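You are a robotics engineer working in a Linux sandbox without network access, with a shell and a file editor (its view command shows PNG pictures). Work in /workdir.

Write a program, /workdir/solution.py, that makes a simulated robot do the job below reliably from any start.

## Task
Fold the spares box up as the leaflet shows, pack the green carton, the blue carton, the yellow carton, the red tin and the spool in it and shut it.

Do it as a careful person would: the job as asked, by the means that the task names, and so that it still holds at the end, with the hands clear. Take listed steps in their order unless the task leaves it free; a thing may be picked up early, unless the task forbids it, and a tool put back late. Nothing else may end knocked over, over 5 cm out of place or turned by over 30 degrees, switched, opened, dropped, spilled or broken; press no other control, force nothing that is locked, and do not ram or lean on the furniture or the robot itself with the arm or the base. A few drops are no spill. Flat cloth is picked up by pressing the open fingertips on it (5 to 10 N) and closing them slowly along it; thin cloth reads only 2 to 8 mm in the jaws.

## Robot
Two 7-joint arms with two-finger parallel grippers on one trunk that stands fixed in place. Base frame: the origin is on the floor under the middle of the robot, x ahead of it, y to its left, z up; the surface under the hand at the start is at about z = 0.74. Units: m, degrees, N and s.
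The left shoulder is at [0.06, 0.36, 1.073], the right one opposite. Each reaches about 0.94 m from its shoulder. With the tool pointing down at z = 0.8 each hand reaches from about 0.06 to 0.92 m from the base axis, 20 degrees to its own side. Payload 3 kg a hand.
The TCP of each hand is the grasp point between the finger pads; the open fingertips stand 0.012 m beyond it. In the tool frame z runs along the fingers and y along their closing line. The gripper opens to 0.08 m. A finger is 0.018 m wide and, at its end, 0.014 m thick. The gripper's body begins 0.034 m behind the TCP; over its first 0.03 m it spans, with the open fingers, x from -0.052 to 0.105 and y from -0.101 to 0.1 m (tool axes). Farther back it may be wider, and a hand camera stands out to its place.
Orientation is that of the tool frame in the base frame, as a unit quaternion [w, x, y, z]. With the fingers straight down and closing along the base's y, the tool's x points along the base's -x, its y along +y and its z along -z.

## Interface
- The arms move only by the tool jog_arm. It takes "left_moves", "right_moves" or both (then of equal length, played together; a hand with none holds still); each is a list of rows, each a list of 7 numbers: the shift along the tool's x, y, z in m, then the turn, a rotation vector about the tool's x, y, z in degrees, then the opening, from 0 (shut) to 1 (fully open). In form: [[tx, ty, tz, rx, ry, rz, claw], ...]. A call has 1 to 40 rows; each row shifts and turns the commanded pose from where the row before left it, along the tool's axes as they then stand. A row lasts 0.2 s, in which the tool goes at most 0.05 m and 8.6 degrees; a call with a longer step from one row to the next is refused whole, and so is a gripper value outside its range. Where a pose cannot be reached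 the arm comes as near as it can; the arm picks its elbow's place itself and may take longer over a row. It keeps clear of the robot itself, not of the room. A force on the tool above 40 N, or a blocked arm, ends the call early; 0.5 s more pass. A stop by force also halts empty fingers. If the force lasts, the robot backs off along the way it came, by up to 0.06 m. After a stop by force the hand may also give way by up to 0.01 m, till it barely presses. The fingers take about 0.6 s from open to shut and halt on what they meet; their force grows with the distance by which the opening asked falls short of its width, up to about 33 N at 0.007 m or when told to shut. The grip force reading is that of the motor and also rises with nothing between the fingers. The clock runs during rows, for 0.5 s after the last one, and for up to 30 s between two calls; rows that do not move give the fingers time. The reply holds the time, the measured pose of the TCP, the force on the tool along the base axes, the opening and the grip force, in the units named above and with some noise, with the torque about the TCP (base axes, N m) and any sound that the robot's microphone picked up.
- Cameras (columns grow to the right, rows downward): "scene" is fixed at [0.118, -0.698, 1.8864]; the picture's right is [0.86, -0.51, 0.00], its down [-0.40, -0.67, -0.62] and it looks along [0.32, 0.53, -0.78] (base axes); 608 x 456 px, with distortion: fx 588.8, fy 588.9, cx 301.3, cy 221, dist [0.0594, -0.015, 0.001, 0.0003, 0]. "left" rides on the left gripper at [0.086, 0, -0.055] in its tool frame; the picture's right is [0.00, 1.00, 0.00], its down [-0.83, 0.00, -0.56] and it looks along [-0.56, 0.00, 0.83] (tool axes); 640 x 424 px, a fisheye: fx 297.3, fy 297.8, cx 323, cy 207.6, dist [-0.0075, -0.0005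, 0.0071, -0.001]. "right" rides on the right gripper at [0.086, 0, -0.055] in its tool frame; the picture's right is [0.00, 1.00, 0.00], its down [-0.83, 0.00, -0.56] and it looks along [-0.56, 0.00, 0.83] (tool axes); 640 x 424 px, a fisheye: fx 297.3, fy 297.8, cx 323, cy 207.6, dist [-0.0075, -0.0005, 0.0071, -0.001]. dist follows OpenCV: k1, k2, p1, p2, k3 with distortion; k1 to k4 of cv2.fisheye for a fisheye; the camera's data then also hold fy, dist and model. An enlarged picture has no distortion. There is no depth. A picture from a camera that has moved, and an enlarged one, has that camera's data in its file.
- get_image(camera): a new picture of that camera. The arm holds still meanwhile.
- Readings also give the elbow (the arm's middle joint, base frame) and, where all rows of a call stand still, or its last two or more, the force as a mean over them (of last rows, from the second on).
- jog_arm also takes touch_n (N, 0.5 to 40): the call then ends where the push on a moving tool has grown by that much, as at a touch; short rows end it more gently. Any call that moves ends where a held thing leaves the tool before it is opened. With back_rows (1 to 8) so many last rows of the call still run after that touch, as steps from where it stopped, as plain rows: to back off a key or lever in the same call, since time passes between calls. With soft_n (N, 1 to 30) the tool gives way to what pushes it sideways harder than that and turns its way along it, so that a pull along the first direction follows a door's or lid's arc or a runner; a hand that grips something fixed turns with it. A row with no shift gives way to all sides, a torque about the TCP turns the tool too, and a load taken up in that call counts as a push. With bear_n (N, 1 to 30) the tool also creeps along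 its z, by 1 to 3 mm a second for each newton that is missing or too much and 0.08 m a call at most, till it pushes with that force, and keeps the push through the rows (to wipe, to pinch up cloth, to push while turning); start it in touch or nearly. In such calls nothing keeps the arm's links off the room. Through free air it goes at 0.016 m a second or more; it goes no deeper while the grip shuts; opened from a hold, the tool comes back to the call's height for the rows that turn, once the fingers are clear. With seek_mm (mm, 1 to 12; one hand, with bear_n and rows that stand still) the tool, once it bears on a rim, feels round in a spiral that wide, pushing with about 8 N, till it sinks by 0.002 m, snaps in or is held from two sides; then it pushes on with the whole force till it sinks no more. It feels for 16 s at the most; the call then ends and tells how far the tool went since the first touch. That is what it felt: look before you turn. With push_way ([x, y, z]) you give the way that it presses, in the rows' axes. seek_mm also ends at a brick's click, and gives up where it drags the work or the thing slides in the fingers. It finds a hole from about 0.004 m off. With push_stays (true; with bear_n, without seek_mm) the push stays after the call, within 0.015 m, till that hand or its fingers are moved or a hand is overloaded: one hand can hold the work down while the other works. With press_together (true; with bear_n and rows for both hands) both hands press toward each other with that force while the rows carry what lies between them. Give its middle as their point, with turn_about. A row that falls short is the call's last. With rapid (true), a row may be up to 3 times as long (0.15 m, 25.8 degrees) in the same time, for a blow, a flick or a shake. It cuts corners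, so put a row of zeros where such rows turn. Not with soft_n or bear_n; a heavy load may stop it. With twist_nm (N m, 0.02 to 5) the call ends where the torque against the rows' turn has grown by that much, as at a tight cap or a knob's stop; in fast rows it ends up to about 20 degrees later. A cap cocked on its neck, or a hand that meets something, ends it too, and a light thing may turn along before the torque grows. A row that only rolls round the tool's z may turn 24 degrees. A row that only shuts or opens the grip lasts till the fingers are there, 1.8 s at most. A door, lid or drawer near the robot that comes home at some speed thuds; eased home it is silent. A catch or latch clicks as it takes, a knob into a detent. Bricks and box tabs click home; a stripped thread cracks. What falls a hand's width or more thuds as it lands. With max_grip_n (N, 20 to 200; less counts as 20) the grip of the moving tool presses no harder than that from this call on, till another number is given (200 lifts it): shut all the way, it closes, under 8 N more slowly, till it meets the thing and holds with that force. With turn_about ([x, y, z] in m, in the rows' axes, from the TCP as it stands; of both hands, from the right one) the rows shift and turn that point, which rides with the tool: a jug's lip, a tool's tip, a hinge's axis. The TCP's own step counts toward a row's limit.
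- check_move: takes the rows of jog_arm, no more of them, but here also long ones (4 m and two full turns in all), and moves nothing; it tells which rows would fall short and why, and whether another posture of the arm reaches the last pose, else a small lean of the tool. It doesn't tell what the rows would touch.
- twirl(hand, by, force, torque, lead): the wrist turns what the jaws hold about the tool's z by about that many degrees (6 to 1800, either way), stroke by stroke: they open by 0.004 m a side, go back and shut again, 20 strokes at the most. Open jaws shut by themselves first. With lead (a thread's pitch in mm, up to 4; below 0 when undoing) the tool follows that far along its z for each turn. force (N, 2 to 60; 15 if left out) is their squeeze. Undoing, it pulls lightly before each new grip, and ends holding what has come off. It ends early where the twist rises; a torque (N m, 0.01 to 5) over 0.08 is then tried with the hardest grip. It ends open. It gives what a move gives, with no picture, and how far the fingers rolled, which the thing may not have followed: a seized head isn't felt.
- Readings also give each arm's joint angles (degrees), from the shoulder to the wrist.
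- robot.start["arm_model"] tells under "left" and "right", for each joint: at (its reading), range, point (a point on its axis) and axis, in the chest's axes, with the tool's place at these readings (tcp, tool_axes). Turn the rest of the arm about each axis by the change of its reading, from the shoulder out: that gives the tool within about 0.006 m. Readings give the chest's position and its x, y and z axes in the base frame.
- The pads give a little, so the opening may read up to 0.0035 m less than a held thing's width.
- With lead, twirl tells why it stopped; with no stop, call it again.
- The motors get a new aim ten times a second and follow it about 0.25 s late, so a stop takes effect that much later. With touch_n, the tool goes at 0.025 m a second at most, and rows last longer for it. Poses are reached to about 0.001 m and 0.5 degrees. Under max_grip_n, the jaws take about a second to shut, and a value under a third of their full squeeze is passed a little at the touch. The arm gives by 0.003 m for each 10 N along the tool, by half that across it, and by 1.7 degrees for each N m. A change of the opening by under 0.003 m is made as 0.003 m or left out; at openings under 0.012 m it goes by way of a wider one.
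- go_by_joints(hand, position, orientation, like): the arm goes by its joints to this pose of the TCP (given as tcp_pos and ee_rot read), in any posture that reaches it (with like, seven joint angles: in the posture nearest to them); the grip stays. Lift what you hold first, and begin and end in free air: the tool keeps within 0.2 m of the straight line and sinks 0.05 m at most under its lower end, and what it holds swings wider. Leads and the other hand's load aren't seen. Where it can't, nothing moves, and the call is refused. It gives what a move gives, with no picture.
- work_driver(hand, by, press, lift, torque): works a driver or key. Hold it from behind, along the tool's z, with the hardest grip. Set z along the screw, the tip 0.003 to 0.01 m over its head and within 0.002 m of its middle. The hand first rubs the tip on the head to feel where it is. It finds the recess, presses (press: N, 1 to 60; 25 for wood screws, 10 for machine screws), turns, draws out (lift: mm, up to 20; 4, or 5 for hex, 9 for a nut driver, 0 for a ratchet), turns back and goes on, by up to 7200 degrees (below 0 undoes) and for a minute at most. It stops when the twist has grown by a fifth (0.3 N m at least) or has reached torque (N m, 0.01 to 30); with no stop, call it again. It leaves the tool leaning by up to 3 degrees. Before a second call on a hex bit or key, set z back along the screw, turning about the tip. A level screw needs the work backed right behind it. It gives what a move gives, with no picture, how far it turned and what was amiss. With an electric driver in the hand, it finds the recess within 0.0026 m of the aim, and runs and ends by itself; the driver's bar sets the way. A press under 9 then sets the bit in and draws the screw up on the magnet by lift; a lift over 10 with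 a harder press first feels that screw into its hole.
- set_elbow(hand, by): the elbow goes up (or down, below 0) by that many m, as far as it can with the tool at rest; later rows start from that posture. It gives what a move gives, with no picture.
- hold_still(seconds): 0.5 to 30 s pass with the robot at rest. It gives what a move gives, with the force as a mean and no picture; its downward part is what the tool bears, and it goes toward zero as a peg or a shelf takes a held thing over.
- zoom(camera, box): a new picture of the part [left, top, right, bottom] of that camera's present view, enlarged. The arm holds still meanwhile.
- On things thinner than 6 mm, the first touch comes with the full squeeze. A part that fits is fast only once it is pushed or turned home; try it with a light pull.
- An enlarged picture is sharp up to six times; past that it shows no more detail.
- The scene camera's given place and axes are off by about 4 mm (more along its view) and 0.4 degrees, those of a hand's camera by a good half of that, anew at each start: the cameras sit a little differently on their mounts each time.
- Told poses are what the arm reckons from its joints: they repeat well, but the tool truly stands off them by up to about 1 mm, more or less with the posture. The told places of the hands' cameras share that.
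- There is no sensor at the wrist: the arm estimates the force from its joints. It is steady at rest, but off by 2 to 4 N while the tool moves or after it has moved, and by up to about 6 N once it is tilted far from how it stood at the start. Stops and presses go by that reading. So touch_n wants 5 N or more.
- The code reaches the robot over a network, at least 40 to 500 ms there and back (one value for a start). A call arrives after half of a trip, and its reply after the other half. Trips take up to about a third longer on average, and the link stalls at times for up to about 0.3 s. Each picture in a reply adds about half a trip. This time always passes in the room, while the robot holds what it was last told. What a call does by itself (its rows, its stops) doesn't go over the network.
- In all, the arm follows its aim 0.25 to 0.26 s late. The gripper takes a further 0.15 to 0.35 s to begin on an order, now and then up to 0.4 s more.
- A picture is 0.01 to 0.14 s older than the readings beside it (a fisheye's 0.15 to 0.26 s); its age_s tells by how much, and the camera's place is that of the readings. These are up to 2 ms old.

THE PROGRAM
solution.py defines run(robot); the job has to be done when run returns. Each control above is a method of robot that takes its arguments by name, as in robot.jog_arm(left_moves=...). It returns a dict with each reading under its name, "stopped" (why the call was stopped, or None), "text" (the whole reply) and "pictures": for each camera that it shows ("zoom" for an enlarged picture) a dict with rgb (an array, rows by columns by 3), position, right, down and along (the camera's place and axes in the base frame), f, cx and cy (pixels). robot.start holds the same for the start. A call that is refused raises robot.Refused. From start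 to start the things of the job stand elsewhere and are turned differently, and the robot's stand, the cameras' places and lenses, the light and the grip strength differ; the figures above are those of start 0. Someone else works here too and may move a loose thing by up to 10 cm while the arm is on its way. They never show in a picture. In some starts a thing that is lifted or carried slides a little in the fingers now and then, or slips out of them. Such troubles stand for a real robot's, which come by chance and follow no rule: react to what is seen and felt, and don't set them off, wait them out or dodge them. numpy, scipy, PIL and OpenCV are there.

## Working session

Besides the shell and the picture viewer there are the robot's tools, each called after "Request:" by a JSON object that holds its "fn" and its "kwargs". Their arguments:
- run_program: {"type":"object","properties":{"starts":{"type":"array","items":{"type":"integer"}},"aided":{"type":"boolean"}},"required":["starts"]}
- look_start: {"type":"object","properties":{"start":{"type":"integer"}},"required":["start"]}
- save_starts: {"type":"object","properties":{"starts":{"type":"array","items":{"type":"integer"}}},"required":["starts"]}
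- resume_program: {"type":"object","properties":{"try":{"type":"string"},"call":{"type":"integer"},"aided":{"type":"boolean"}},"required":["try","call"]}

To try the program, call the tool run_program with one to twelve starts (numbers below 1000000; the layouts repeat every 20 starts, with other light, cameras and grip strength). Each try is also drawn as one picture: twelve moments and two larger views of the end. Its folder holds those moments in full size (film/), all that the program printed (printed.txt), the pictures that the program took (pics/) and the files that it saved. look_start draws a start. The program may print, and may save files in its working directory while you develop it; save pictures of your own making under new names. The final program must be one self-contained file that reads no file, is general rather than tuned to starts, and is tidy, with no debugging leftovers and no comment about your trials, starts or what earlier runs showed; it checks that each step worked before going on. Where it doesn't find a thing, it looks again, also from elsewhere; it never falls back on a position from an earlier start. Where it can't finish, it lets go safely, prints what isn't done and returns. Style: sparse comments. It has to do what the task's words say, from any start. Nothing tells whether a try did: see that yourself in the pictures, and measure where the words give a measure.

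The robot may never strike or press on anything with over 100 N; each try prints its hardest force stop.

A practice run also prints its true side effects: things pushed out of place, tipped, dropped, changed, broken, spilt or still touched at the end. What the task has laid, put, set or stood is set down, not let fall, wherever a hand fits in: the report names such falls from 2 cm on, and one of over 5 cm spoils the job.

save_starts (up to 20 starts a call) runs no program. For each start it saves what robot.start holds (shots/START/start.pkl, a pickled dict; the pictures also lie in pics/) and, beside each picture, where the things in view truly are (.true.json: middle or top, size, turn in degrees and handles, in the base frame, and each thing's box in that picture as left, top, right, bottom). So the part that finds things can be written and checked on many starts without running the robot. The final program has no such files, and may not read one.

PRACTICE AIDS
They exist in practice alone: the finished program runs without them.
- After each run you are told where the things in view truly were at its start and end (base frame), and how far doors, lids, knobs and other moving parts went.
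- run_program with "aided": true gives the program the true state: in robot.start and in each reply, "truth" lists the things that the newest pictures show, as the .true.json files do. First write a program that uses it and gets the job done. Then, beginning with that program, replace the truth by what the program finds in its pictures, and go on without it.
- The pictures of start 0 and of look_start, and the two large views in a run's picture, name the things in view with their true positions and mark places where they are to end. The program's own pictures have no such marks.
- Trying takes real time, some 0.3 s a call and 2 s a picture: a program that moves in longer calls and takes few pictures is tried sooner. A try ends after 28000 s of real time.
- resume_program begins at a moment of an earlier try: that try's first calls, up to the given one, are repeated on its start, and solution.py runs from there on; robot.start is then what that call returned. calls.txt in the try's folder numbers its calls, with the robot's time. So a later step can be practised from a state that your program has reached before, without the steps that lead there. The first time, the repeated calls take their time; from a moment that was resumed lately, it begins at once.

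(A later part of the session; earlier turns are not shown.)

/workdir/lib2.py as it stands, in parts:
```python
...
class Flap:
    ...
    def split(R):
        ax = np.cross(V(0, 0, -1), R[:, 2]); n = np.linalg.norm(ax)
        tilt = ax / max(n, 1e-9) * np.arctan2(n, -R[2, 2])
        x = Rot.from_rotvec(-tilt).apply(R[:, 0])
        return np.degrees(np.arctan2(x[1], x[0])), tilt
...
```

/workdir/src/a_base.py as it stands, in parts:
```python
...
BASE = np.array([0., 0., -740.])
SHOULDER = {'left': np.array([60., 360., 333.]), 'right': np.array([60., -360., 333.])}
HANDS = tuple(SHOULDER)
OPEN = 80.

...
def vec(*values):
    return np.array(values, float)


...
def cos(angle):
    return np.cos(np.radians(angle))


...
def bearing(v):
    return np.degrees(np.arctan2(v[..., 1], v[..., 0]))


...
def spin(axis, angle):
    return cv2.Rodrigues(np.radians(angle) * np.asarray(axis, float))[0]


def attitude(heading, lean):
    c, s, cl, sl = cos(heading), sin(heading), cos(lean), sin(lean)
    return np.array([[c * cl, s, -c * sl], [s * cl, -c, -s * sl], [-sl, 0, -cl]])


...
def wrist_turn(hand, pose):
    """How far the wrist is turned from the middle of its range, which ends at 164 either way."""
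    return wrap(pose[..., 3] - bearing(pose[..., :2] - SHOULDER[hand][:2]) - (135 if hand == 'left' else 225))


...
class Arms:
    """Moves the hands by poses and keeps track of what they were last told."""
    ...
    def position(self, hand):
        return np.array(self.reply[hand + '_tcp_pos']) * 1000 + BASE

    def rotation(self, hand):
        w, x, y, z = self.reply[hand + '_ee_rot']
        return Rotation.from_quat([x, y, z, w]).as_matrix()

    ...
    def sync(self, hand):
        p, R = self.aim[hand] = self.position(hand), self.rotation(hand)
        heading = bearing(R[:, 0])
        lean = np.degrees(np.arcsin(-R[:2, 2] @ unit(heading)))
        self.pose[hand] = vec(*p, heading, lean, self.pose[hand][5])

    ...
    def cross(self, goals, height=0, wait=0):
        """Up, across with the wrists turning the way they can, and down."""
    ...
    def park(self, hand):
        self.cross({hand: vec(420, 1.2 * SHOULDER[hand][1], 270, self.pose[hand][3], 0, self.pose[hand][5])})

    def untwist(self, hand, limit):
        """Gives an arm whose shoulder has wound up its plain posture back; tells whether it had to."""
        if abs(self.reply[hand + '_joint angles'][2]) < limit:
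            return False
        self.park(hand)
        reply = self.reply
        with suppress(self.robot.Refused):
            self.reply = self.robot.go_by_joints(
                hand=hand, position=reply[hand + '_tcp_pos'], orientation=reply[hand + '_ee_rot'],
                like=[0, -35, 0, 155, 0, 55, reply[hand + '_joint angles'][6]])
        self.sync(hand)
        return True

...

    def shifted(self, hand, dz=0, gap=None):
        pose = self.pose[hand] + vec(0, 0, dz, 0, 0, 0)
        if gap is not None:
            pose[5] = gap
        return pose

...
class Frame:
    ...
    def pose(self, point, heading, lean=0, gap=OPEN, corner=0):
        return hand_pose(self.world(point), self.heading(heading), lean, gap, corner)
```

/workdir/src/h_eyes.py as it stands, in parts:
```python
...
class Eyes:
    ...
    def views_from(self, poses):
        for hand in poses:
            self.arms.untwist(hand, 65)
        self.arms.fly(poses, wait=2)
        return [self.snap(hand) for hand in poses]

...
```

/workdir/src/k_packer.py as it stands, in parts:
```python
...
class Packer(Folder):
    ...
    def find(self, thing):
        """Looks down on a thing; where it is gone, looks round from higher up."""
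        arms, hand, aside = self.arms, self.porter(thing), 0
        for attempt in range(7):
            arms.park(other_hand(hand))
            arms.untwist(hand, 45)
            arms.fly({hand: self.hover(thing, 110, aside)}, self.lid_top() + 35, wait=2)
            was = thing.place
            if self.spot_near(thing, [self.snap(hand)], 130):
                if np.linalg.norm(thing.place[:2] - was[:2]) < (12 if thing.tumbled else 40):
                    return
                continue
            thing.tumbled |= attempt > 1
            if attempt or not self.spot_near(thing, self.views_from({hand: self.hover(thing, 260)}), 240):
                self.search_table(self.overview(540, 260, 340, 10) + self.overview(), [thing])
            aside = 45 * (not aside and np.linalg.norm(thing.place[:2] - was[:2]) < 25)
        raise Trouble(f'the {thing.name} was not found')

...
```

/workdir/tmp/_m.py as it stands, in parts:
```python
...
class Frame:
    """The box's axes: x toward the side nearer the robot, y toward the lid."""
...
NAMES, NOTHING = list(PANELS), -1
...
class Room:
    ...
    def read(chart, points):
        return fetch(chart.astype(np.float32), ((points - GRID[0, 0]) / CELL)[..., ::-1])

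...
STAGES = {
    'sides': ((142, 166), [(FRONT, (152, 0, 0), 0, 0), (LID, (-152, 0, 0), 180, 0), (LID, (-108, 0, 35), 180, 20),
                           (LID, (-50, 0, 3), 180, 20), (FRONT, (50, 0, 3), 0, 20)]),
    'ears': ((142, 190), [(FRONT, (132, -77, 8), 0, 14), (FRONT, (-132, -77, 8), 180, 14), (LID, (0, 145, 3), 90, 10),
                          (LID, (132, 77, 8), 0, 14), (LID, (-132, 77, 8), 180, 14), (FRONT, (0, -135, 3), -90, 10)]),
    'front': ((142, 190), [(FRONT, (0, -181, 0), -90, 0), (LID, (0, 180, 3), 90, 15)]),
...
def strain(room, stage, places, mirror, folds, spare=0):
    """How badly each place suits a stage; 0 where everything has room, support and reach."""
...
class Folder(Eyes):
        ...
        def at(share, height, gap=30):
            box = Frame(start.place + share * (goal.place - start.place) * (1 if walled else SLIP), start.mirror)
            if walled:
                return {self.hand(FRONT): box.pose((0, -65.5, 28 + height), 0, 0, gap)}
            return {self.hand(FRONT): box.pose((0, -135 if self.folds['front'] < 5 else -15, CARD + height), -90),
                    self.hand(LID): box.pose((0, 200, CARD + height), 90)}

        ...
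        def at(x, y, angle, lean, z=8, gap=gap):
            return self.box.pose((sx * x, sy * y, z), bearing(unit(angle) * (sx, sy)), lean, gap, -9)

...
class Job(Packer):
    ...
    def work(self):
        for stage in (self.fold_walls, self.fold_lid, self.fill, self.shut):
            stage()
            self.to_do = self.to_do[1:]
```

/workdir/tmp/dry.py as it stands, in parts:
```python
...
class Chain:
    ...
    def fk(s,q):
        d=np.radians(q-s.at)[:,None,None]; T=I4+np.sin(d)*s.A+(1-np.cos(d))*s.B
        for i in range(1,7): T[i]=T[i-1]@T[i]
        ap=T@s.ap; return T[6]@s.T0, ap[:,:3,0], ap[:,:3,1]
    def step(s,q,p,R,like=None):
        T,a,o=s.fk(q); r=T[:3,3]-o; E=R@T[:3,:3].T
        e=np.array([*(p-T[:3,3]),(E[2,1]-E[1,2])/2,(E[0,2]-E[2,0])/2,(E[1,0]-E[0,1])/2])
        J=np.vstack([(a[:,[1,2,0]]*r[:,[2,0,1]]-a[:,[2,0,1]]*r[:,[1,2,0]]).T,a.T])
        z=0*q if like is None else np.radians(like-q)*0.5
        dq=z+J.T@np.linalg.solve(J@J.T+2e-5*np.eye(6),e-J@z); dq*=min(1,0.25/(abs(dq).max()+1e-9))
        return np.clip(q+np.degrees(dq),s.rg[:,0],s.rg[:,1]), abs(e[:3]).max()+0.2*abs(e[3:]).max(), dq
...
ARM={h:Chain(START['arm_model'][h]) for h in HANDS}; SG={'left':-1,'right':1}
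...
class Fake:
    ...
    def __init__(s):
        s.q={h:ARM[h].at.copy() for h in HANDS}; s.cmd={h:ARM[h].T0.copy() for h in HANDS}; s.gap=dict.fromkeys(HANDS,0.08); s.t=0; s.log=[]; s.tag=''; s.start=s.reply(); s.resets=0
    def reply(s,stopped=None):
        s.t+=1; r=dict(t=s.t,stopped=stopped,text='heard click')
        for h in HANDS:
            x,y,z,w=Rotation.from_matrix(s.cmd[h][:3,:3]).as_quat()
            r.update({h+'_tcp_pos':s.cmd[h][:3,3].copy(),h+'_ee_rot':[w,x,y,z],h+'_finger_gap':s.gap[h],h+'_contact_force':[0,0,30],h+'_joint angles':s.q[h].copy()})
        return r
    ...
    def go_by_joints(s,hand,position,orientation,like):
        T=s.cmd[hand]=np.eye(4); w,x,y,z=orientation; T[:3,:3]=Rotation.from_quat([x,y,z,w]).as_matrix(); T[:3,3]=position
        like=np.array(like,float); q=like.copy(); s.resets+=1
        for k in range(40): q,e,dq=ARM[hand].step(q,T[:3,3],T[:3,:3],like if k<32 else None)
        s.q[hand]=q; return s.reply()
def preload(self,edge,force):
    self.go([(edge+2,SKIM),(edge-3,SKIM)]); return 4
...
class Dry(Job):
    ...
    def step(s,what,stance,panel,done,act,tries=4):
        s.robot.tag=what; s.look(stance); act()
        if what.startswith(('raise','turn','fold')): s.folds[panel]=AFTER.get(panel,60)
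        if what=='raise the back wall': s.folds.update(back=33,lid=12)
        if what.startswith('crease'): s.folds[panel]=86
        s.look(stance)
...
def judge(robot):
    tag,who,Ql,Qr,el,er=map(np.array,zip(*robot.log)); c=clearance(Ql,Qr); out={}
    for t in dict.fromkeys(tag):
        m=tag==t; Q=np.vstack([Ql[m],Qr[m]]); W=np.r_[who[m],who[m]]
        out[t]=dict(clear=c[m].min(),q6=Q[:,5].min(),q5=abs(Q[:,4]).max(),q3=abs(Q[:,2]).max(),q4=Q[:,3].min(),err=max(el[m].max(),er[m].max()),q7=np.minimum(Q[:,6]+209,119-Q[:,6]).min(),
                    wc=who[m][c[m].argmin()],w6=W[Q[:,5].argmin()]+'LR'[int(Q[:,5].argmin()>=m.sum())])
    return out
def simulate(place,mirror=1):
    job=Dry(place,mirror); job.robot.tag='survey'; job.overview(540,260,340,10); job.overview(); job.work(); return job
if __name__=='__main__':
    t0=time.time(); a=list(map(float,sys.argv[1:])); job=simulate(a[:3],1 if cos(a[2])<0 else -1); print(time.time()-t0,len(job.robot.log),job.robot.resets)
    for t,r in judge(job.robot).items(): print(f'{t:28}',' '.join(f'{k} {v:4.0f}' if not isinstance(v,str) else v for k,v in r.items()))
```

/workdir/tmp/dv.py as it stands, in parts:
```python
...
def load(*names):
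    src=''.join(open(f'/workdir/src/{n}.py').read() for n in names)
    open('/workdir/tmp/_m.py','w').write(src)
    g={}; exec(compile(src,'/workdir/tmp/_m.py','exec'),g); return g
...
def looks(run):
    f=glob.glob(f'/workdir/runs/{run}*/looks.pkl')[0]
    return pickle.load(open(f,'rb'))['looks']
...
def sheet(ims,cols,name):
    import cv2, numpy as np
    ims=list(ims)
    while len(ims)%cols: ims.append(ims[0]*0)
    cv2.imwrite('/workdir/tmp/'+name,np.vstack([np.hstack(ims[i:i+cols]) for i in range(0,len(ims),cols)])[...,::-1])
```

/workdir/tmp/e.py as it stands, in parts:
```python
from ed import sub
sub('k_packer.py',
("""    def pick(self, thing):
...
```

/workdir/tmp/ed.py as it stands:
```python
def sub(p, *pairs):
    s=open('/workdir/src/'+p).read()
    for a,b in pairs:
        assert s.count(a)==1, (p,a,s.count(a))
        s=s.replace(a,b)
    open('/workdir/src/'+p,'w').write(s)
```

View /workdir/start0/pics/000_scene.png

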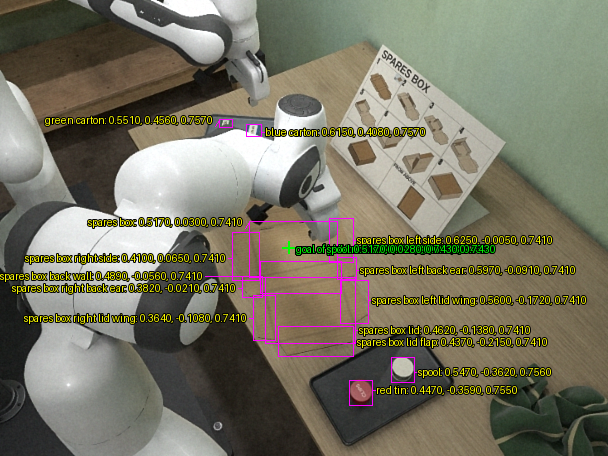

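```bash
cd /workdir; cat src/e_room.py; python3 - <<'E'
import pickle,numpy as np
S=pickle.load(open('shots/0/start.pkl','rb'))
print(S.keys())
np.set_printoptions(precision=3,suppress=True,linewidth=150)
for k,v in S['arm_model']['left'].items(): print(k,np.array(v).round(3).tolist())
print([k for k in S['arm_model']])
for i in range(20):
    S=pickle.load(open(f'shots/{i}/start.pkl','rb')); print(i,S['chest position'],np.round(S['left_joint angles']),np.round(S['right_joint angles'])) if i<4 else 0
E
ls runs | tail -3
```

```text
class Room:
    """Where the table's near edge runs, and how much room there is round trays and taller things."""

    def __init__(self, views, things):
        busy, seen, rise = 0, 0, 0
        for view in views:
            tones, sees = from_above(view)
            light, warmth, green = np.moveaxis(tones - table_tones(tones, sees), -1, 0)
            wood = (light > -0.9) & (abs(warmth - 0.06) < 0.23) & (abs(green) < 0.09)
            busy, seen = busy + (sees & ~wood), seen + sees
            rise = rise + (np.roll(light, -1, 0) - np.roll(light, 1, 0)) * np.roll(sees, 1, 0) * np.roll(sees, -1, 0)
        ys = np.arange(-400, 400, 8.)
        lines = [(x, slope) for x in np.arange(160, 600, 2.) for slope in np.linspace(-0.1, 0.1, 21)]
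        self.edge = max(lines, key=lambda line: np.mean(np.minimum(self.read(rise, np.stack([line[0] + line[1] * ys, ys], -1)), 1)))
        taken = (2 * busy > seen) & (self.support(GRID) > 6)
        taken = ndimage.binary_fill_holes(ndimage.binary_opening(taken, np.ones((2, 2))))
        labels = ndimage.label(taken)[0]
        trays = [labels[tuple(np.round((place[:2] - GRID[0, 0]) / CELL).astype(int))] for place in things]
        self.low, self.tall = self.distances(taken), self.distances(taken & ~np.isin(labels, trays))

    @staticmethod
    def distances(mask):
        if not mask.any():
            return np.full(mask.shape, 500.)
        return (ndimage.distance_transform_edt(~mask) - ndimage.distance_transform_edt(mask) - 0.5 + mask) * CELL

    @staticmethod
    def read(chart, points):
        return fetch(chart.astype(np.float32), ((points - GRID[0, 0]) / CELL)[..., ::-1])

    def support(self, points):
        return points[..., 0] - self.edge[0] - self.edge[1] * points[..., 1]

    def clearance(self, points):
        """Room to spare at these points; tall things lean away, and low ones are passed over."""
        height = points[..., 2]
        over_low = self.read(self.low, points[..., :2]) + 100 * (height > 38)
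        return np.minimum(over_low, self.read(self.tall, points[..., :2]) + 0.3 * height)
dict_keys(['stopped', 'text', 't', 'left_tcp_pos', 'left_ee_rot', 'left_contact_force', 'left_torque', 'left_finger_gap', 'left_grasp_force', 'left_joint angles', 'left_elbow', 'right_tcp_pos', 'right_ee_rot', 'right_contact_force', 'right_torque', 'right_finger_gap', 'right_grasp_force', 'right_joint angles', 'right_elbow', 'chest position', 'chest axes', 'pictures', 'arm_model'])
at [5.23, -7.17, 3.9, 133.15, 0.62, 54.04, 8.78]
range [[-164.0, 164.0], [-99.0, 99.0], [-164.0, 164.0], [6.0, 174.0], [-164.0, 164.0], [-33.0, 179.0], [-209.0, 119.0]]
point [[0.06, 0.36, 0.0], [0.06, 0.36, 0.0], [0.021, 0.364, 0.314], [0.102, 0.351, 0.324], [0.456, 0.295, 0.165], [0.456, 0.295, 0.165], [0.543, 0.282, 0.058]]
axis [[0.0, 0.0, -1.0], [0.091, 0.996, 0.0], [0.124, -0.011, -0.992], [0.158, 0.987, 0.008], [-0.8, 0.123, 0.588], [0.152, 0.988, -0.0], [0.0, 0.0, 1.0]]
091_start61
091_start62
091_start64Traceback (most recent call last):
  File "<stdin>", line 5, in <module>
numpy._core._exceptions._UFuncOutputCastingError: Cannot cast ufunc 'multiply' output from dtype('float64') to dtype('bool') with casting rule 'same_kind'
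```

```bash
cd /workdir; cp -r src old/src_ctx8
cat > tmp/link.py <<'E'


class Linkage:
    """An arm's joints, after the robot's own description of them."""

    def __init__(self, start, hand):
        model, chest = start['arm_model'][hand], np.array(start['chest axes'])
        self.hand, self.at, self.range = hand, np.array(model['at']), np.transpose(model['range'])
        self.axes, self.tool = model['axis'] @ chest, (model['tool_axes'] @ chest).T
        self.points = ([*model['point'], model['tcp']] @ chest + start['chest position']) * 1000 + BASE

    def reckon(self, joints):
        """The tool's place and axes, and how far the elbow is swung outward from upright."""
        R, points = np.eye(3), [self.points[0]]
        for axis, link, turn in zip(self.axes, np.diff(self.points, axis=0), joints - self.at):
            R = R @ spin(axis, turn)
            points.append(points[-1] + R @ link)
        elbow, wrist = points[3] - points[0], points[4] - points[0]
        side = np.cross((0, 0, 1), wrist)
        up = np.cross(wrist, side) / np.linalg.norm(wrist)
        return points[-1], R @ self.tool, bearing(vec(elbow @ up, elbow @ side * np.sign(points[0][1])))

    def posture(self, pose, swing):
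        """The joints for a pose, with the wrist bent the usual way and the elbow swung outward."""
        def miss(joints):
            tcp, R, swung = self.reckon(joints)
            return [*tcp - pose[:3], *200 * (R - attitude(*pose[3:5])).ravel(), (swung - swing) / 2]

        seed = vec(-bearing(pose[:2] - self.points[0, :2]), 10, 0, 120, 0, 50, -45 + wrist_turn(self.hand, pose))
        return optimize.least_squares(miss, np.clip(seed, *self.range), bounds=self.range, x_scale=30).x
E
cat src/a_base.py tmp/link.py > /tmp/t.py; cat >> /tmp/t.py <<'E'
import pickle,time
S=pickle.load(open('/workdir/shots/0/start.pkl','rb'))
for h in HANDS:
    L=Linkage(S,h); print(L.reckon(L.at)[0],L.reckon(L.at)[2],L.at[6], wrist_turn(h,vec(*L.reckon(L.at)[0],180)))
    for p in [vec(540,130,200,90,0,80),vec(540,-130,200,-90,0,80),vec(700,0,20,0,20,80),vec(400,0,20,180,20,80)]:
        t=time.time(); q=L.posture(p,40); r=L.reckon(q); print(h,p[:5],q.round(),round(wrist_turn(h,p)),(r[0]-p[:3]).round(1),round(r[2]),round(time.time()-t,2))
E
python3 /tmp/t.py
```

```text
[543.28732 281.91732 290.8    ] -0.5198009875677504 8.78 54.17772727965155
left [540. 130. 200.  90.   0.] [-51.  40.  81. 126. -49.  58. -31.] -19 [-0.  0.  0.] 40 0.02
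left [ 540. -130.  200.  -90.    0.] [   1.   49.   58.   91.  -44.   66. -200.] -179 [ 0. -0. -0.] 40 0.02
left [700.   0.  20.   0.  20.] [  17.   86.   37.   27.  -28.   90. -148.] -106 [ 0. -0. -0.] 40 0.03
left [400.   0.  20. 180.  20.] [ -14.   50.   57.  133. -101.   49.  119.] 92 [ 0.3 -0.   0.2] 41 0.03
[478.1328 -81.8088 256.5   ] -0.19365882576686413 33.5 -78.63653016203062
right [540. 130. 200.  90.   0.] [ 76.  37. -37.  93.  26.  58. 119.] 179 [ 0.6 -2.5 -0.6] -22 0.01
right [ 540. -130.  200.  -90.    0.] [-51.  40.  81. 126. -49.  58. -31.] 19 [-0. -0.  0.] 40 0.02
right [700.   0.  20.   0.  20.] [ 32.  50.   2. 103.  89.   9. 119.] 106 [-71.3 -46.2 -40.9] 1 0.07
right [400.   0.  20. 180.  20.] [ 85.  35. -28. 141.  26.  -3.  38.] -92 [ 0.1 -1.  -0.5] -17 0.02
```

```bash
cd /workdir; python3 - <<'E'
import sys; sys.path.insert(0,'tmp')
from ed import sub
sub('tmp/link.py',("        seed = vec(-bearing(pose[:2] - self.points[0, :2]), 10, 0, 120, 0, 50, -45 + wrist_turn(self.hand, pose))",
"        side = np.sign(self.points[0, 1])\n        seed = vec(-side * bearing(pose[:2] - self.points[0, :2]), 10, 0, 120, 0, 50, side * wrist_turn(self.hand, pose) - 45)"))
E
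cat src/a_base.py tmp/link.py > solution.py; cat >> solution.py <<'E'
def run(robot):
    A=Arms(robot); L={h:Linkage(robot.start,h) for h in HANDS}
    def show(tag,h):
        q=np.array(A.reply[h+'_joint angles']); r=L[h].reckon(q)
        print(tag,h[0],'t%.1f'%A.reply['t'],q.round().astype(int).tolist(),'sw',round(r[2]),'e',(A.position(h)-A.pose[h][:3]).round(1),'elz',A.reply[h+'_elbow'][2])
    def swing(h,s):
        like=L[h].posture(A.pose[h],s); print('  like',like.round().astype(int).tolist())
        try: A.reply=robot.go_by_joints(hand=h,position=A.reply[h+'_tcp_pos'],orientation=A.reply[h+'_ee_rot'],like=list(map(float,like)))
        except robot.Refused as e: print('refused',e)
        show('gbj',h); A.sync(h)
    for h in HANDS: show('start',h); swing(h,40)
    print(A.reply['text'][:200])
    A.cross({'left':vec(580,150,200,65,0,80),'right':vec(500,-110,200,245,0,80)})
    for h in HANDS: show('watch',h); swing(h,45)
    A.cross({'left':vec(430,90,200,155,0,80),'right':vec(650,-20,200,335,0,80)})
    for h in HANDS:
        show('watch2',h)
        for by in (-0.04,0.06):
            try: A.reply=robot.set_elbow(hand=h,by=by)
            except robot.Refused as e: print('refused',e)
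            show('se%.2f'%by,h)
        swing(h,40); swing(h,50)
E
python3 -c "import solution"
```

```text
Traceback (most recent call last):
  File "<stdin>", line 3, in <module>
  File "/workdir/tmp/ed.py", line 2, in sub
    s=open('/workdir/src/'+p).read()
      ~~~~^^^^^^^^^^^^^^^^^^^
FileNotFoundError: [Errno 2] No such file or directory: '/workdir/src/tmp/link.py'
```

Request:
{"fn": "run_program", "kwargs": {"starts": [0], "aided": true}}

```text
start 0: the program ran to its end; ended at 52 s after 14 calls; force stops 0; side effects: none; picture: runs/092_start0/film.png
truly, at the start (base frame, m): spares box middle [0.517, 0.03, 0.741], turned 162.0 degrees; green carton middle [0.551, 0.456, 0.757], turned 53.0 degrees; spares box inside top [0.517, 0.028, 0.743], turned 162.0 degrees; blue carton middle [0.615, 0.408, 0.757], turned 53.0 degrees; yellow carton middle [0.675, 0.363, 0.756], turned 53.0 degrees; red tin middle [0.447, -0.359, 0.755], turned 88.0 degrees; spool middle [0.547, -0.362, 0.756], turned 88.0 degrees; spares box back wall middle [0.489, -0.056, 0.741], turned to -0.0 degrees (shut 90.0, open 0.0); spares box lid middle [0.462, -0.138, 0.741], turned to -0.0 degrees (shut 90.0, open 0.0); spares box right back ear middle [0.382, -0.021, 0.741], turned to 0.0 degrees (shut 90.0, open 0.0); spares box right lid wing middle [0.364, -0.108, 0.741], turned to 0.0 degrees (shut 90.0, open 0.0); spares box left back ear middle [0.597, -0.091, 0.741], turned to 0.0 degrees (shut 90.0, open 0.0); spares box left lid wing middle [0.56, -0.172, 0.741], turned to 0.0 degrees (shut 90.0, open 0.0); spares box lid flap middle [0.437, -0.215, 0.741], turned to 0.0 degrees (shut 90.0, open 0.0); spares box right side middle [0.41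, 0.065, 0.741], turned to 0.0 degrees (shut 90.0, open 0.0); spares box left side middle [0.625, -0.005, 0.741], turned to 0.0 degrees (shut 90.0, open 0.0)
truly, at the end (base frame, m): spares box middle [0.517, 0.03, 0.741], turned 162.0 degrees; green carton middle [0.551, 0.456, 0.757], turned 53.0 degrees; spares box inside top [0.517, 0.028, 0.743], turned 162.0 degrees; blue carton middle [0.615, 0.408, 0.757], turned 53.0 degrees; yellow carton middle [0.675, 0.363, 0.756], turned 53.0 degrees; red tin middle [0.447, -0.359, 0.755], turned 88.0 degrees; spool middle [0.547, -0.362, 0.756], turned 88.0 degrees; spares box right side middle [0.41, 0.065, 0.741], turned to 0.0 degrees (shut 90.0, open 0.0); spares box left side middle [0.625, -0.005, 0.741], turned to 0.0 degrees (shut 90.0, open 0.0); spares box right front ear middle [0.439, 0.153, 0.741], turned to -0.0 degrees (shut 90.0, open 0.0); spares box left back ear middle [0.597, -0.091, 0.741], turned to 0.0 degrees (shut 90.0, open 0.0); spares box left front ear middle [0.654, 0.083, 0.741], turned to -0.0 degrees (shut 90.0, open 0.0); spares box front wall middle [0.546, 0.116, 0.741], turned to -0.0 degrees (shut 90.0, open 0.0); spares box right back ear middle [0.382, -0.021, 0.741], turned to 0.0 degrees (shut 90.0, open 0.0); spares box wall top middle [0.553, 0.14, 0.741], turned to -0.0 degrees (shut 90.0, open 0.0); spares box inner wall middle [0.561, 0.163, 0.741], turned to -0.0 degrees (shut 90.0, open 0.0)
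truly, parts that move: spares box back wall turns from 90 (shut) to 0 (open) degrees: -0 at the start, -0 to -0 on the way, -0 at the end; spares box lid turns from 90 (shut) to 0 (open) degrees: -0 at the start, -0 to -0 on the way, -0 at the end; spares box right back ear turns from 90 (shut) to 0 (open) degrees: 0 at the start, 0 to 0 on the way, 0 at the end; spares box right lid wing turns from 90 (shut) to 0 (open) degrees: 0 at the start, 0 to 0 on the way, 0 at the end; spares box left back ear turns from 90 (shut) to 0 (open) degrees: 0 at the start, 0 to 0 on the way, 0 at the end; spares box left lid wing turns from 90 (shut) to 0 (open) degrees: 0 at the start, 0 to 0 on the way, 0 at the end; spares box lid flap turns from 90 (shut) to 0 (open) degrees: 0 at the start, 0 to 0 on the way, 0 at the end; spares box right side turns from 90 (shut) to 0 (open) degrees: 0 at the start, 0 to 0 on the way, 0 at the end
start l t0.0 [5, -7, 4, 133, 1, 54, 9] sw -1 e [0. 0. 0.] elz 1.397
  like [93, -38, -76, 130, -41, 66, 39]
gbj l t3.4 [93, -38, -76, 131, -41, 66, 40] sw 40 e [0.  0.1 0. ] elz 1.335
start r t3.4 [29, -2, 4, 133, 0, 49, 34] sw 0 e [0.1 0.  0. ] elz 1.392
  like [124, -38, -84, 130, -44, 63, 65]
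gbj r t7.0 [123, -35, -84, 131, -40, 60, 62] sw 36 e [ 0.1  0.  -0.3] elz 1.3381
t: 7.0
left_tcp_pos: [0.543, 0.2821, 1.0312]
left_ee_rot: [-0.001, -0.003, 1.0, -0.001]
left_contact_force: [-1.8, -2.0, -1.1]
left_torque: [0.25, -0.2, 0.04]
left_finger_gap: 0.0801
left_grasp_force:
watch l t12.2 [128, -58, -95, 119, -63, 71, -54] sw 59 e [-0.7 -1.3  0.3] elz 1.2329
  like [-50, 45, 79, 120, -52, 62, -59]
gbj l t18.3 [-49, 44, 78, 120, -50, 61, -60] sw 43 e [-0.5 -1.3  0.2] elz 1.2899
watch r t18.3 [126, -50, -92, 130, -58, 65, 4] sw 51 e [-0.6 -0.5  0.5] elz 1.2739
  like [-53, 44, 87, 131, -54, 60, 1]
gbj r t24.6 [-53, 42, 86, 131, -51, 59, 0] sw 42 e [-0.6  0.   0.4] elz 1.3047
watch2 l t28.4 [-64, 18, 99, 143, -26, 43, 30] sw 18 e [-0.2 -0.2  0.1] elz 1.3778
se-0.04 l t29.9 [-59, 34, 95, 141, -45, 52, 43] sw 35 e [ 0.1 -0.1  0.4] elz 1.3381
se0.06 l t32.0 [-96, 5, 132, 144, -6, 40, 15] sw 4 e [0.  0.3 0.4] elz 1.393
  like [122, -39, -86, 141, -50, 55, 47]
gbj l t39.2 [121, -37, -85, 141, -48, 54, 45] sw 38 e [-0.2  0.2  0.6] elz 1.3291
  like [-57, 49, 95, 140, -58, 63, 51]
gbj l t45.5 [-57, 46, 94, 140, -56, 61, 50] sw 47 e [ 0.  -0.1 -0.1] elz 1.2951
watch2 r t45.5 [-23, 63, 76, 91, -62, 76, -94] sw 60 e [-0.6 -0.1  0.8] elz 1.1991
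se-0.04 r t46.8 [-24, 74, 85, 90, -74, 85, -91] sw 75 e [-0.5 -0.2  0.5] elz 1.1539
se0.06 r t48.2 [-21, 59, 72, 91, -58, 73, -95] sw 55 e [-0.5  0.3  0.8] elz 1.213
  like [21, 39, 14, 86, 164, -33, 67]
gbj r t50.5 [9, 33, 25, 95, -16, 55, -116] sw 13 e [-0.8  0.7  0.8] elz 1.2979
  like [21, 39, 14, 86, 164, -33, 67]
gbj r t51.6 [9, 33, 25, 95, -16, 55, -116] sw 13 e [ 0.2 -0.5  0. ] elz 1.2979
```

```bash
cd /workdir/tmp; export OPENBLAS_NUM_THREADS=1; cat > d2.py <<'E'
from dry import *
A=ARM['left']
def T_of(p):
    T=np.eye(4); T[:3,:3]=attitude(*p[3:5]); T[:3,3]=(p[:3]-BASE)/1000; return T
for x,y,z in [(420,432,270),(370,190,380),(540,260,340),(450,400,25),(680,400,25),(450,50,50),(600,50,50),(720,0,50),(600,0,250)]:
    p=vec(x,y,z,90,0); q=A.posture(T_of(p),42); print((x,y,z),q.round(),'q7+45-wt',round(q[6]+45-wrist_turn('left',p)))
E
python3 d2.py; python3 - <<'E'
import json,glob
for i in range(20):
    t=json.load(open(glob.glob(f'/workdir/shots/{i}/pics/*scene.true.json')[0]))
    t=t if isinstance(t,list) else t.get('things',t)
    b=[x for x in t if x['name']=='spares box']
    print(i,b and (round(b[0]['centre'][0]*1000),round(b[0]['centre'][1]*1000),b[0]['yaw']),end='; ')
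E
grep -h "# slide" /workdir/runs/09[01]*/trace.txt /workdir/runs/07*/trace.txt | head -30
```

```text
(420, 432, 270) [ 46. -47. -56. 153. -42.  65. -68.] q7+45-wt 33
(370, 190, 380) [ 80. -50. -40. 144. -30.  80. -33.] q7+45-wt 28
(540, 260, 340) [ 94. -39. -70. 126. -39.  73. -49.] q7+45-wt 29
(450, 400, 25) [-83.  47.  61. 147. -83.  40. -41.] q7+45-wt 55
(680, 400, 25) [-51.  59.  51. 105. -61.  49. -58.] q7+45-wt 35
(450, 50, 50) [-27.  49.  61. 131. -69.  45.  -7.] q7+45-wt 45
(600, 50, 50) [-19.  57.  53. 106. -59.  51. -26.] q7+45-wt 34
(720, 0, 50) [  0.  69.  45.  68. -49.  62. -41.] q7+45-wt 20
(600, 0, 250) [-21.  45.  69.  98. -44.  69. -30.] q7+45-wt 26
0 (517, 30, 162.0); 1 (690, -71, -178.0); 2 (486, 154, 174.0); 3 (635, 59, 173.0); 4 (500, 116, 24.0); 5 (562, 105, -176.0); 6 (597, -31, 148.0); 7 (625, 47, 169.0); 8 (547, 23, -160.0); 9 (661, 51, 179.0); 10 (493, 60, -176.0); 11 (587, 18, -175.0); 12 (567, 47, 158.0); 13 (438, 39, 173.0); 14 (552, 31, -176.0); 15 (591, 8, 154.0); 16 (488, 143, -173.0); 17 (598, 43, -152.0); 18 (594, 59, 152.0); 19 (566, -16, 155.0);    # slide [659.  62. 152.] [609.  31. 152.]
   # slide [689. -71. 182.] [629. -18. 155.]
   # slide [640. -23. 157.] [559. -12. 170.]
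   # slide [556. -13. 171.] [699.  -2. 152.]
   # slide [709.  -9. 154.] [685.  -5. 152.]
   # slide [486. 153. 174.] [466. 157. 146.]
   # slide [472. 155. 144.] [459. 145. 143.]
   # slide [459. 143. 143.] [508. 175. 149.]
   # slide [500. 117.  24.] [476. 107.  19.]
   # slide [600. -33. 148.] [538. -22. 164.]
   # slide [553.  10. 150.] [608.   0. 149.]
   # slide [625.  48. 169.] [583.  80. 152.]
   # slide [587.  80. 151.] [660.  63. 149.]
   # slide [546.  23. 199.] [495.  20. 158.]
   # slide [501.  16. 155.] [558.  13. 152.]
   # slide [660.  50. 179.] [574.  68. 149.]
   # slide [590.  60. 152.] [560.  64. 152.]
   # slide [560.  66. 152.] [658.  63. 152.]
```

```bash
cd /workdir/tmp; export OPENBLAS_NUM_THREADS=1; python3 - <<'E'
from ed import sub
s=open('/workdir/src/a_base.py').read()
a=s.index("    def untwist(self"); b=s.index("    def shifted(self")
s=s[:a]+'''    def spread(self, hand):
        """Swings the elbow outward, which keeps the wrist bent and the forearms apart; fails from a wrong posture."""
        elbow = np.array(self.reply[hand + '_elbow']) * 1000 + BASE - SHOULDER[hand]
        line = self.position(hand) - 207 * self.rotation(hand)[:, 2] - SHOULDER[hand]
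        slope = np.degrees(np.arcsin(line[2] / np.linalg.norm(line)))
        up, out, _ = elbow @ attitude(bearing(line), -90 - slope)
        swing, joints = bearing(vec(up, -SIDE[hand] * out)), self.reply[hand + '_joint angles']
        if min(swing, joints[1], joints[5]) < 6:
            return False
        if abs(swing - SWING[hand]) > 6:
            with suppress(self.robot.Refused):
                self.reply = self.robot.set_elbow(hand=hand, by=float((np.hypot(up, out) * cos(SWING[hand]) - up) * cos(slope) / 1000))
        return True

    def rearrange(self, hand):
        """Gives an arm its working posture."""
        self.park(hand)
        like = [-130, 45, 122, 153, -42, 65, float(SIDE[hand] * wrist_turn(hand, self.pose[hand]) - 45)]
        with suppress(self.robot.Refused):
            self.reply = self.robot.go_by_joints(hand=hand, position=self.reply[hand + '_tcp_pos'],
                                                 orientation=self.reply[hand + '_ee_rot'], like=like)
        self.sync(hand)

    def fly(self, goals, height=0, wait=0):
        """Takes the hands to these poses, with the elbows outward."""
        for _ in range(2):
            self.cross(goals, height, wait)
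            wrong = [hand for hand in goals if not self.spread(hand)]
            if not wrong:
                return
            for hand in wrong:
                self.rearrange(hand)
        self.cross(goals, height, wait)

'''+s[b:]
open('/workdir/src/a_base.py','w').write(s)
sub('a_base.py',("HANDS = tuple(SHOULDER)\n","SIDE = {'left': 1, 'right': -1}\nSWING = {'left': 48, 'right': 48}\nHANDS = tuple(SHOULDER)\n"),
 ("(135 if hand == 'left' else 225))","SIDE[hand] * 102)"))
sub('h_eyes.py',("        for hand in poses:\n            self.arms.untwist(hand, 65)\n",""))
sub('k_packer.py',("            arms.untwist(hand, 45)\n",""))
s=open('dry.py').read()
s=s.replace("h+'_joint angles':s.q[h].copy()})","h+'_joint angles':s.q[h].copy(),h+'_elbow':ARM[h].fk(s.q[h])[2][3]})")
s=s.replace("def preload(","""    def set_elbow(s,hand,by):
        A=ARM[hand]; q=s.q[hand]; T=s.cmd[hand]; goal=A.fk(q)[2][3,2]+by; s.elbows+=1
        for k in range(40):
            T_,a,o=A.fk(q); miss=goal-o[3,2]
            if abs(miss)<0.002: break
            J=np.vstack([np.cross(a,T_[:3,3]-o).T,a.T]); n=np.linalg.svd(J)[2][-1]; g=A.fk(q+n)[2][3,2]-o[3,2]
            q=q+n*np.clip(miss/g,-10,10)
            for _ in range(2): q,e,dq=A.step(q,T[:3,3],T[:3,:3])
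        s.q[hand]=q; s.log.append((s.tag,'elbow',s.q['left'],s.q['right'],0,0)); return s.reply()
def preload(""").replace("s.resets=0","s.resets=s.elbows=0")
a=s.index("PSI={}"); b=s.index("AFTER=")
s=s[:a]+s[b:]
s=s.replace("job.robot.resets)","job.robot.resets,job.robot.elbows)").replace("job.robot.tag='survey';","job.robot.tag='survey'; [job.arms.rearrange(h) for h in HANDS];")
open('dry.py','w').write(s)
E
python3 dry.py 590 40 155
```

```text
0.44624924659729004 1551 2 39
survey                       clear  167 q6   49 q5   44 q3  137 q4  121 err    0 q7   58 park:192 park:192R
raise the near side          clear   45 q6   35 q5  104 q3  136 q4   59 err    0 q7   43 turn_up:1040 turn_up:1040L
raise the far side           clear   45 q6   31 q5  100 q3   91 q4   64 err    0 q7   45 turn_up:1040 hold:1078L
turn in the near front ear   clear   57 q6   12 q5  101 q3   90 q4   83 err    0 q7   55 watch:904 turn_ear:1140L
turn in the far front ear    clear   54 q6   36 q5   79 q3   85 q4   31 err   84 q7   38 watch:904 hold:1078R
turn in the near back ear    clear   38 q6   30 q5   91 q3   82 q4  104 err   33 q7    0 watch:904 turn_ear:1145R
turn in the far back ear     clear   67 q6   18 q5   60 q3   83 q4   82 err    0 q7   95 turn_ear:1147 turn_ear:1145R
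raise the front wall         clear   21 q6   41 q5   67 q3   83 q4  101 err    0 q7  112 turn_up:1040 hold:1078R
roll the front wall          clear   93 q6   31 q5   88 q3   89 q4   85 err    0 q7   82 pinch_front:1214 hold:1078R
seat the front wall          clear   71 q6   48 q5   71 q3   86 q4  106 err    0 q7   84 seat_front:1219 seat_front:1219L
raise the far wing           clear   57 q6   42 q5   96 q3   84 q4  107 err    0 q7   34 watch:904 hold:1078L
crease the far wing          clear   50 q6   39 q5   97 q3   82 q4  103 err    0 q7   29 flatten:1052 hold:1078L
raise the near wing          clear   58 q6   35 q5   92 q3   84 q4  109 err    0 q7   28 turn_up:1040 turn_up:1041L
crease the near wing         clear   27 q6   41 q5   91 q3   84 q4  108 err    0 q7   30 flatten:1052 flatten:1054L
fold the flap                clear   28 q6   18 q5   99 q3  103 q4  103 err    0 q7   69 turn_up:1040 turn_up:1040R
raise the back wall          clear   58 q6   26 q5  102 q3  107 q4  105 err    0 q7  106 raise_lid:1270 raise_lid:1264R
shut the lid                 clear   10 q6   27 q5   84 q3  104 q4  103 err    0 q7  104 tuck_flap:1309 shut_lid:1289R
```

```bash
cd /workdir/tmp; export OPENBLAS_NUM_THREADS=1; cat > d3.py <<'E'
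from dry import *
class Empty:
    def clearance(s,p): return np.full(p.shape[:-1],500.)
    def support(s,p): return np.full(p.shape[:-1],500.)
FLAT=dict.fromkeys(NAMES[1:],0.)
def ok(stage,places): return strain(Empty(),stage,np.array(places,float),1,FLAT)<10
if __name__=='__main__':
  for st in STAGES:
    lo,hi=STAGES[st][0]
    for yaw in (lo,(lo+hi)/2,hi):
        out=[]
        for y in (-100,-50,0,50,100,150,200):
            xs=np.arange(380,800,5); m=ok(st,[(x,y,yaw) for x in xs]); out.append(f'{xs[m].min()}-{xs[m].max()}' if m.any() else '   -   ')
        print(f'{st:8}{yaw:4.0f}',*out)
E
python3 d3.py; cd ..; python3 - <<'E'
import pickle,glob
seen={}
for f in sorted(glob.glob('runs/0[6-9]*/looks.pkl'))[::-1]:
    k=int(f.split('start')[1].split('/')[0])%20
    if k in seen: continue
    try: r=pickle.load(open(f,'rb'))['room']; seen[k]=r['edge'][0]
    except Exception as e: pass
print(sorted(seen.items()))
E
```

```text
sides    142 380-695 380-680 380-665 380-650 420-625 445-600 465-570
sides    154 380-665 380-650 380-635 380-615 415-590 450-560 470-525
sides    166 380-640 380-625 380-605 380-585 395-555 440-520 470-485
ears     142 440-465 410-505 380-540 415-565 435-590 450-610 450-625
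ears     166 435-525 380-555 385-580 440-600 475-610 500-585 510-555
ears     190 475-595 440-605 380-585 380-565 450-535 495-500    -   
front    142 490-670 470-690 440-705 390-720 380-725 380-735 380-735
front    166 405-750 395-770 380-780 380-790 380-795 380-795 380-795
front    190 380-795 380-795 380-795 380-785 380-770 380-755 380-735
wings    142 380-795 380-795 380-795 380-795 380-795 420-780 495-760
wings    151 380-775 380-775 380-770 380-760 380-750 380-735 435-715
wings    160 380-735 380-735 380-730 380-720 380-705 380-690 380-670
corners  146 380-690 380-675 380-655 390-635 430-605 460-570 475-530
corners  155 380-675 380-660 380-640 380-615 430-585 465-550 485-510
corners  164 380-660 380-640 380-620 380-600 420-570 460-530 485-485
lid      146 550-640 550-680 545-705 525-680 500-650 455-610 380-565
lid      155 495-635 500-675 500-705 490-680 465-645 435-605 380-555
lid      164 440-635 450-670 450-705 440-675 425-640 395-600 380-550
[(0, np.float64(328.0)), (1, np.float64(472.0)), (2, np.float64(274.0)), (3, np.float64(424.0)), (4, np.float64(326.0)), (5, np.float64(324.0)), (6, np.float64(374.0)), (7, np.float64(426.0)), (8, np.float64(324.0)), (9, np.float64(424.0)), (10, np.float64(320.0)), (11, np.float64(376.0)), (12, np.float64(324.0))]
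```

```bash
cd /workdir/tmp; export OPENBLAS_NUM_THREADS=1; cat > d4.py <<'E'
from d3 import *
import multiprocessing as mp
def samples(n,seed=0):
    rng=np.random.default_rng(seed); P={}
    for st in STAGES:
        p=rng.uniform((420,-60,140),(760,170,192),(20000,3)); P[st]=p[ok(st,p)][:n]
    return [{st:P[st][i] for st in P} for i in range(n)]
class Scan(Dry):
    def make_room(s,*stages): s.box=Frame(s.P[stages[0]],1); s.last_look=None; s.stage=stages[0]
    def step(s,what,*a,**k): s.where[what]=s.box.place; Dry.step(s,what,*a,**k)
def one(arg):
    P,sw=arg
    if sw: SWING.update(left=sw[0],right=sw[1])
    job=Scan(P['sides']); job.P=P; job.where={}; job.robot.tag='survey'; [job.arms.rearrange(h) for h in HANDS]; job.work()
    J=judge(job.robot); J.pop('survey')
    for t in J: J[t]['place']=job.where[t]
    return J
def faults(r): return [k for k,bad in dict(clear=r['clear']<20,q6=r['q6']<5,q7=r['q7']<3,err=r['err']>8 and r['q7']>=3).items() if bad]
def short(t): return ' '.join(t.replace('the ','').replace('turn in','').split())[:16]
if __name__=='__main__':
    S=samples(24); V=(20,34,48,62); combos=[(a,b) for a in V for b in V]
    with mp.Pool(2) as pool: R=pool.map(one,[(P,sw) for sw in combos for P in S])
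    R={sw:R[i*len(S):(i+1)*len(S)] for i,sw in enumerate(combos)}; pickle.dump(R,open('d4.pkl','wb'))
    for t in R[combos[0]][0]:
        n={sw:sum(bool(faults(J[t])) for J in R[sw]) for sw in combos}; best=min(combos,key=lambda sw:n[sw]+0.01*abs(sw[0]-48)+0.01*abs(sw[1]-48))
        print(f'{short(t):16}',' | '.join(' '.join(f'{n[a,b]:2}' for b in V) for a in V),best,dict(collections.Counter(f for J in R[best] for f in faults(J[t]))))
E
time python3 d4.py
```

```text
raise near side  21 21 21 21 | 11 11 11 11 |  4  4  4  4 |  4  4  4  4 (48, 48) {'q6': 4, 'err': 2}
raise far side   22 21 21 20 | 10  9  9  9 |  4  3  3  3 |  4  3  3  3 (48, 48) {'q6': 2, 'clear': 1, 'err': 1}
near front ear   21 21 21 21 | 22 22 22 22 | 15 14 14 14 | 10  6  6  6 (62, 48) {'q6': 4, 'err': 2, 'q7': 3}
far front ear    15 12 12 12 | 13  9  9  9 |  6  4  4  4 |  5  2  2  2 (62, 48) {'clear': 1, 'err': 1}
near back ear    22 23 22 22 | 21 22 22 21 | 21 22 22 21 | 21 22 22 20 (62, 62) {'q7': 20, 'clear': 2}
far back ear      9  9  7  2 |  7  7  5  1 |  7  7  5  1 |  6  6  4  0 (62, 62) {}
raise front wall 12 11  8  4 |  4  4  2  1 |  4  4  2  1 |  3  3  1  0 (62, 62) {}
roll front wall  11  5  3  3 | 11  5  3  3 | 11  5  3  3 | 11  5  3  3 (48, 48) {'q7': 1, 'err': 2, 'clear': 1}
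seat front wall   0  0  0  0 |  1  0  0  0 |  0  1  1  1 |  0  0  0  0 (34, 48) {}
raise far wing   14 14 11 10 |  6  5  4  4 |  3  1  0  0 |  3  1  0  0 (48, 48) {}
crease far wing  17 14 14 14 |  6  3  3  3 |  3  0  0  0 |  3  0  0  0 (48, 48) {}
raise near wing  12 11 11 11 |  3  2  2  2 |  1  0  0  0 |  1  0  0  0 (48, 48) {}
crease near wing 24 20 17 11 | 22 16 11  5 | 22 14  9  3 | 22 14  9  3 (48, 62) {'clear': 3}
fold flap        24  7  1  1 | 23  7  0  0 | 23  7  0  0 | 23  7  0  0 (48, 48) {}
raise back wall  23 17  7  7 | 23 16  1  1 | 23 16  0  0 | 23 16  0  0 (48, 48) {}
shut lid         24 24 24 24 | 24 24 24 24 | 24 24 24 24 | 24 24 24 24 (48, 48) {'clear': 24}
real	3m2.947s
user	5m6.143s
sys	0m0.262s
```

```bash
cd /workdir; python3 - <<'E'
import cv2,glob,numpy as np
ims=[cv2.resize(cv2.imread(glob.glob(f'shots/{i}/pics/*scene.png')[0]),(304,228),interpolation=cv2.INTER_AREA) for i in range(20)]
for i,m in enumerate(ims): cv2.putText(m,str(i),(5,20),0,0.7,(0,255,255),2)
cv2.imwrite('tmp/sheet.png',np.vstack([np.hstack(ims[i:i+5]) for i in range(0,20,5)]))
E
```

```text
(no output)
```

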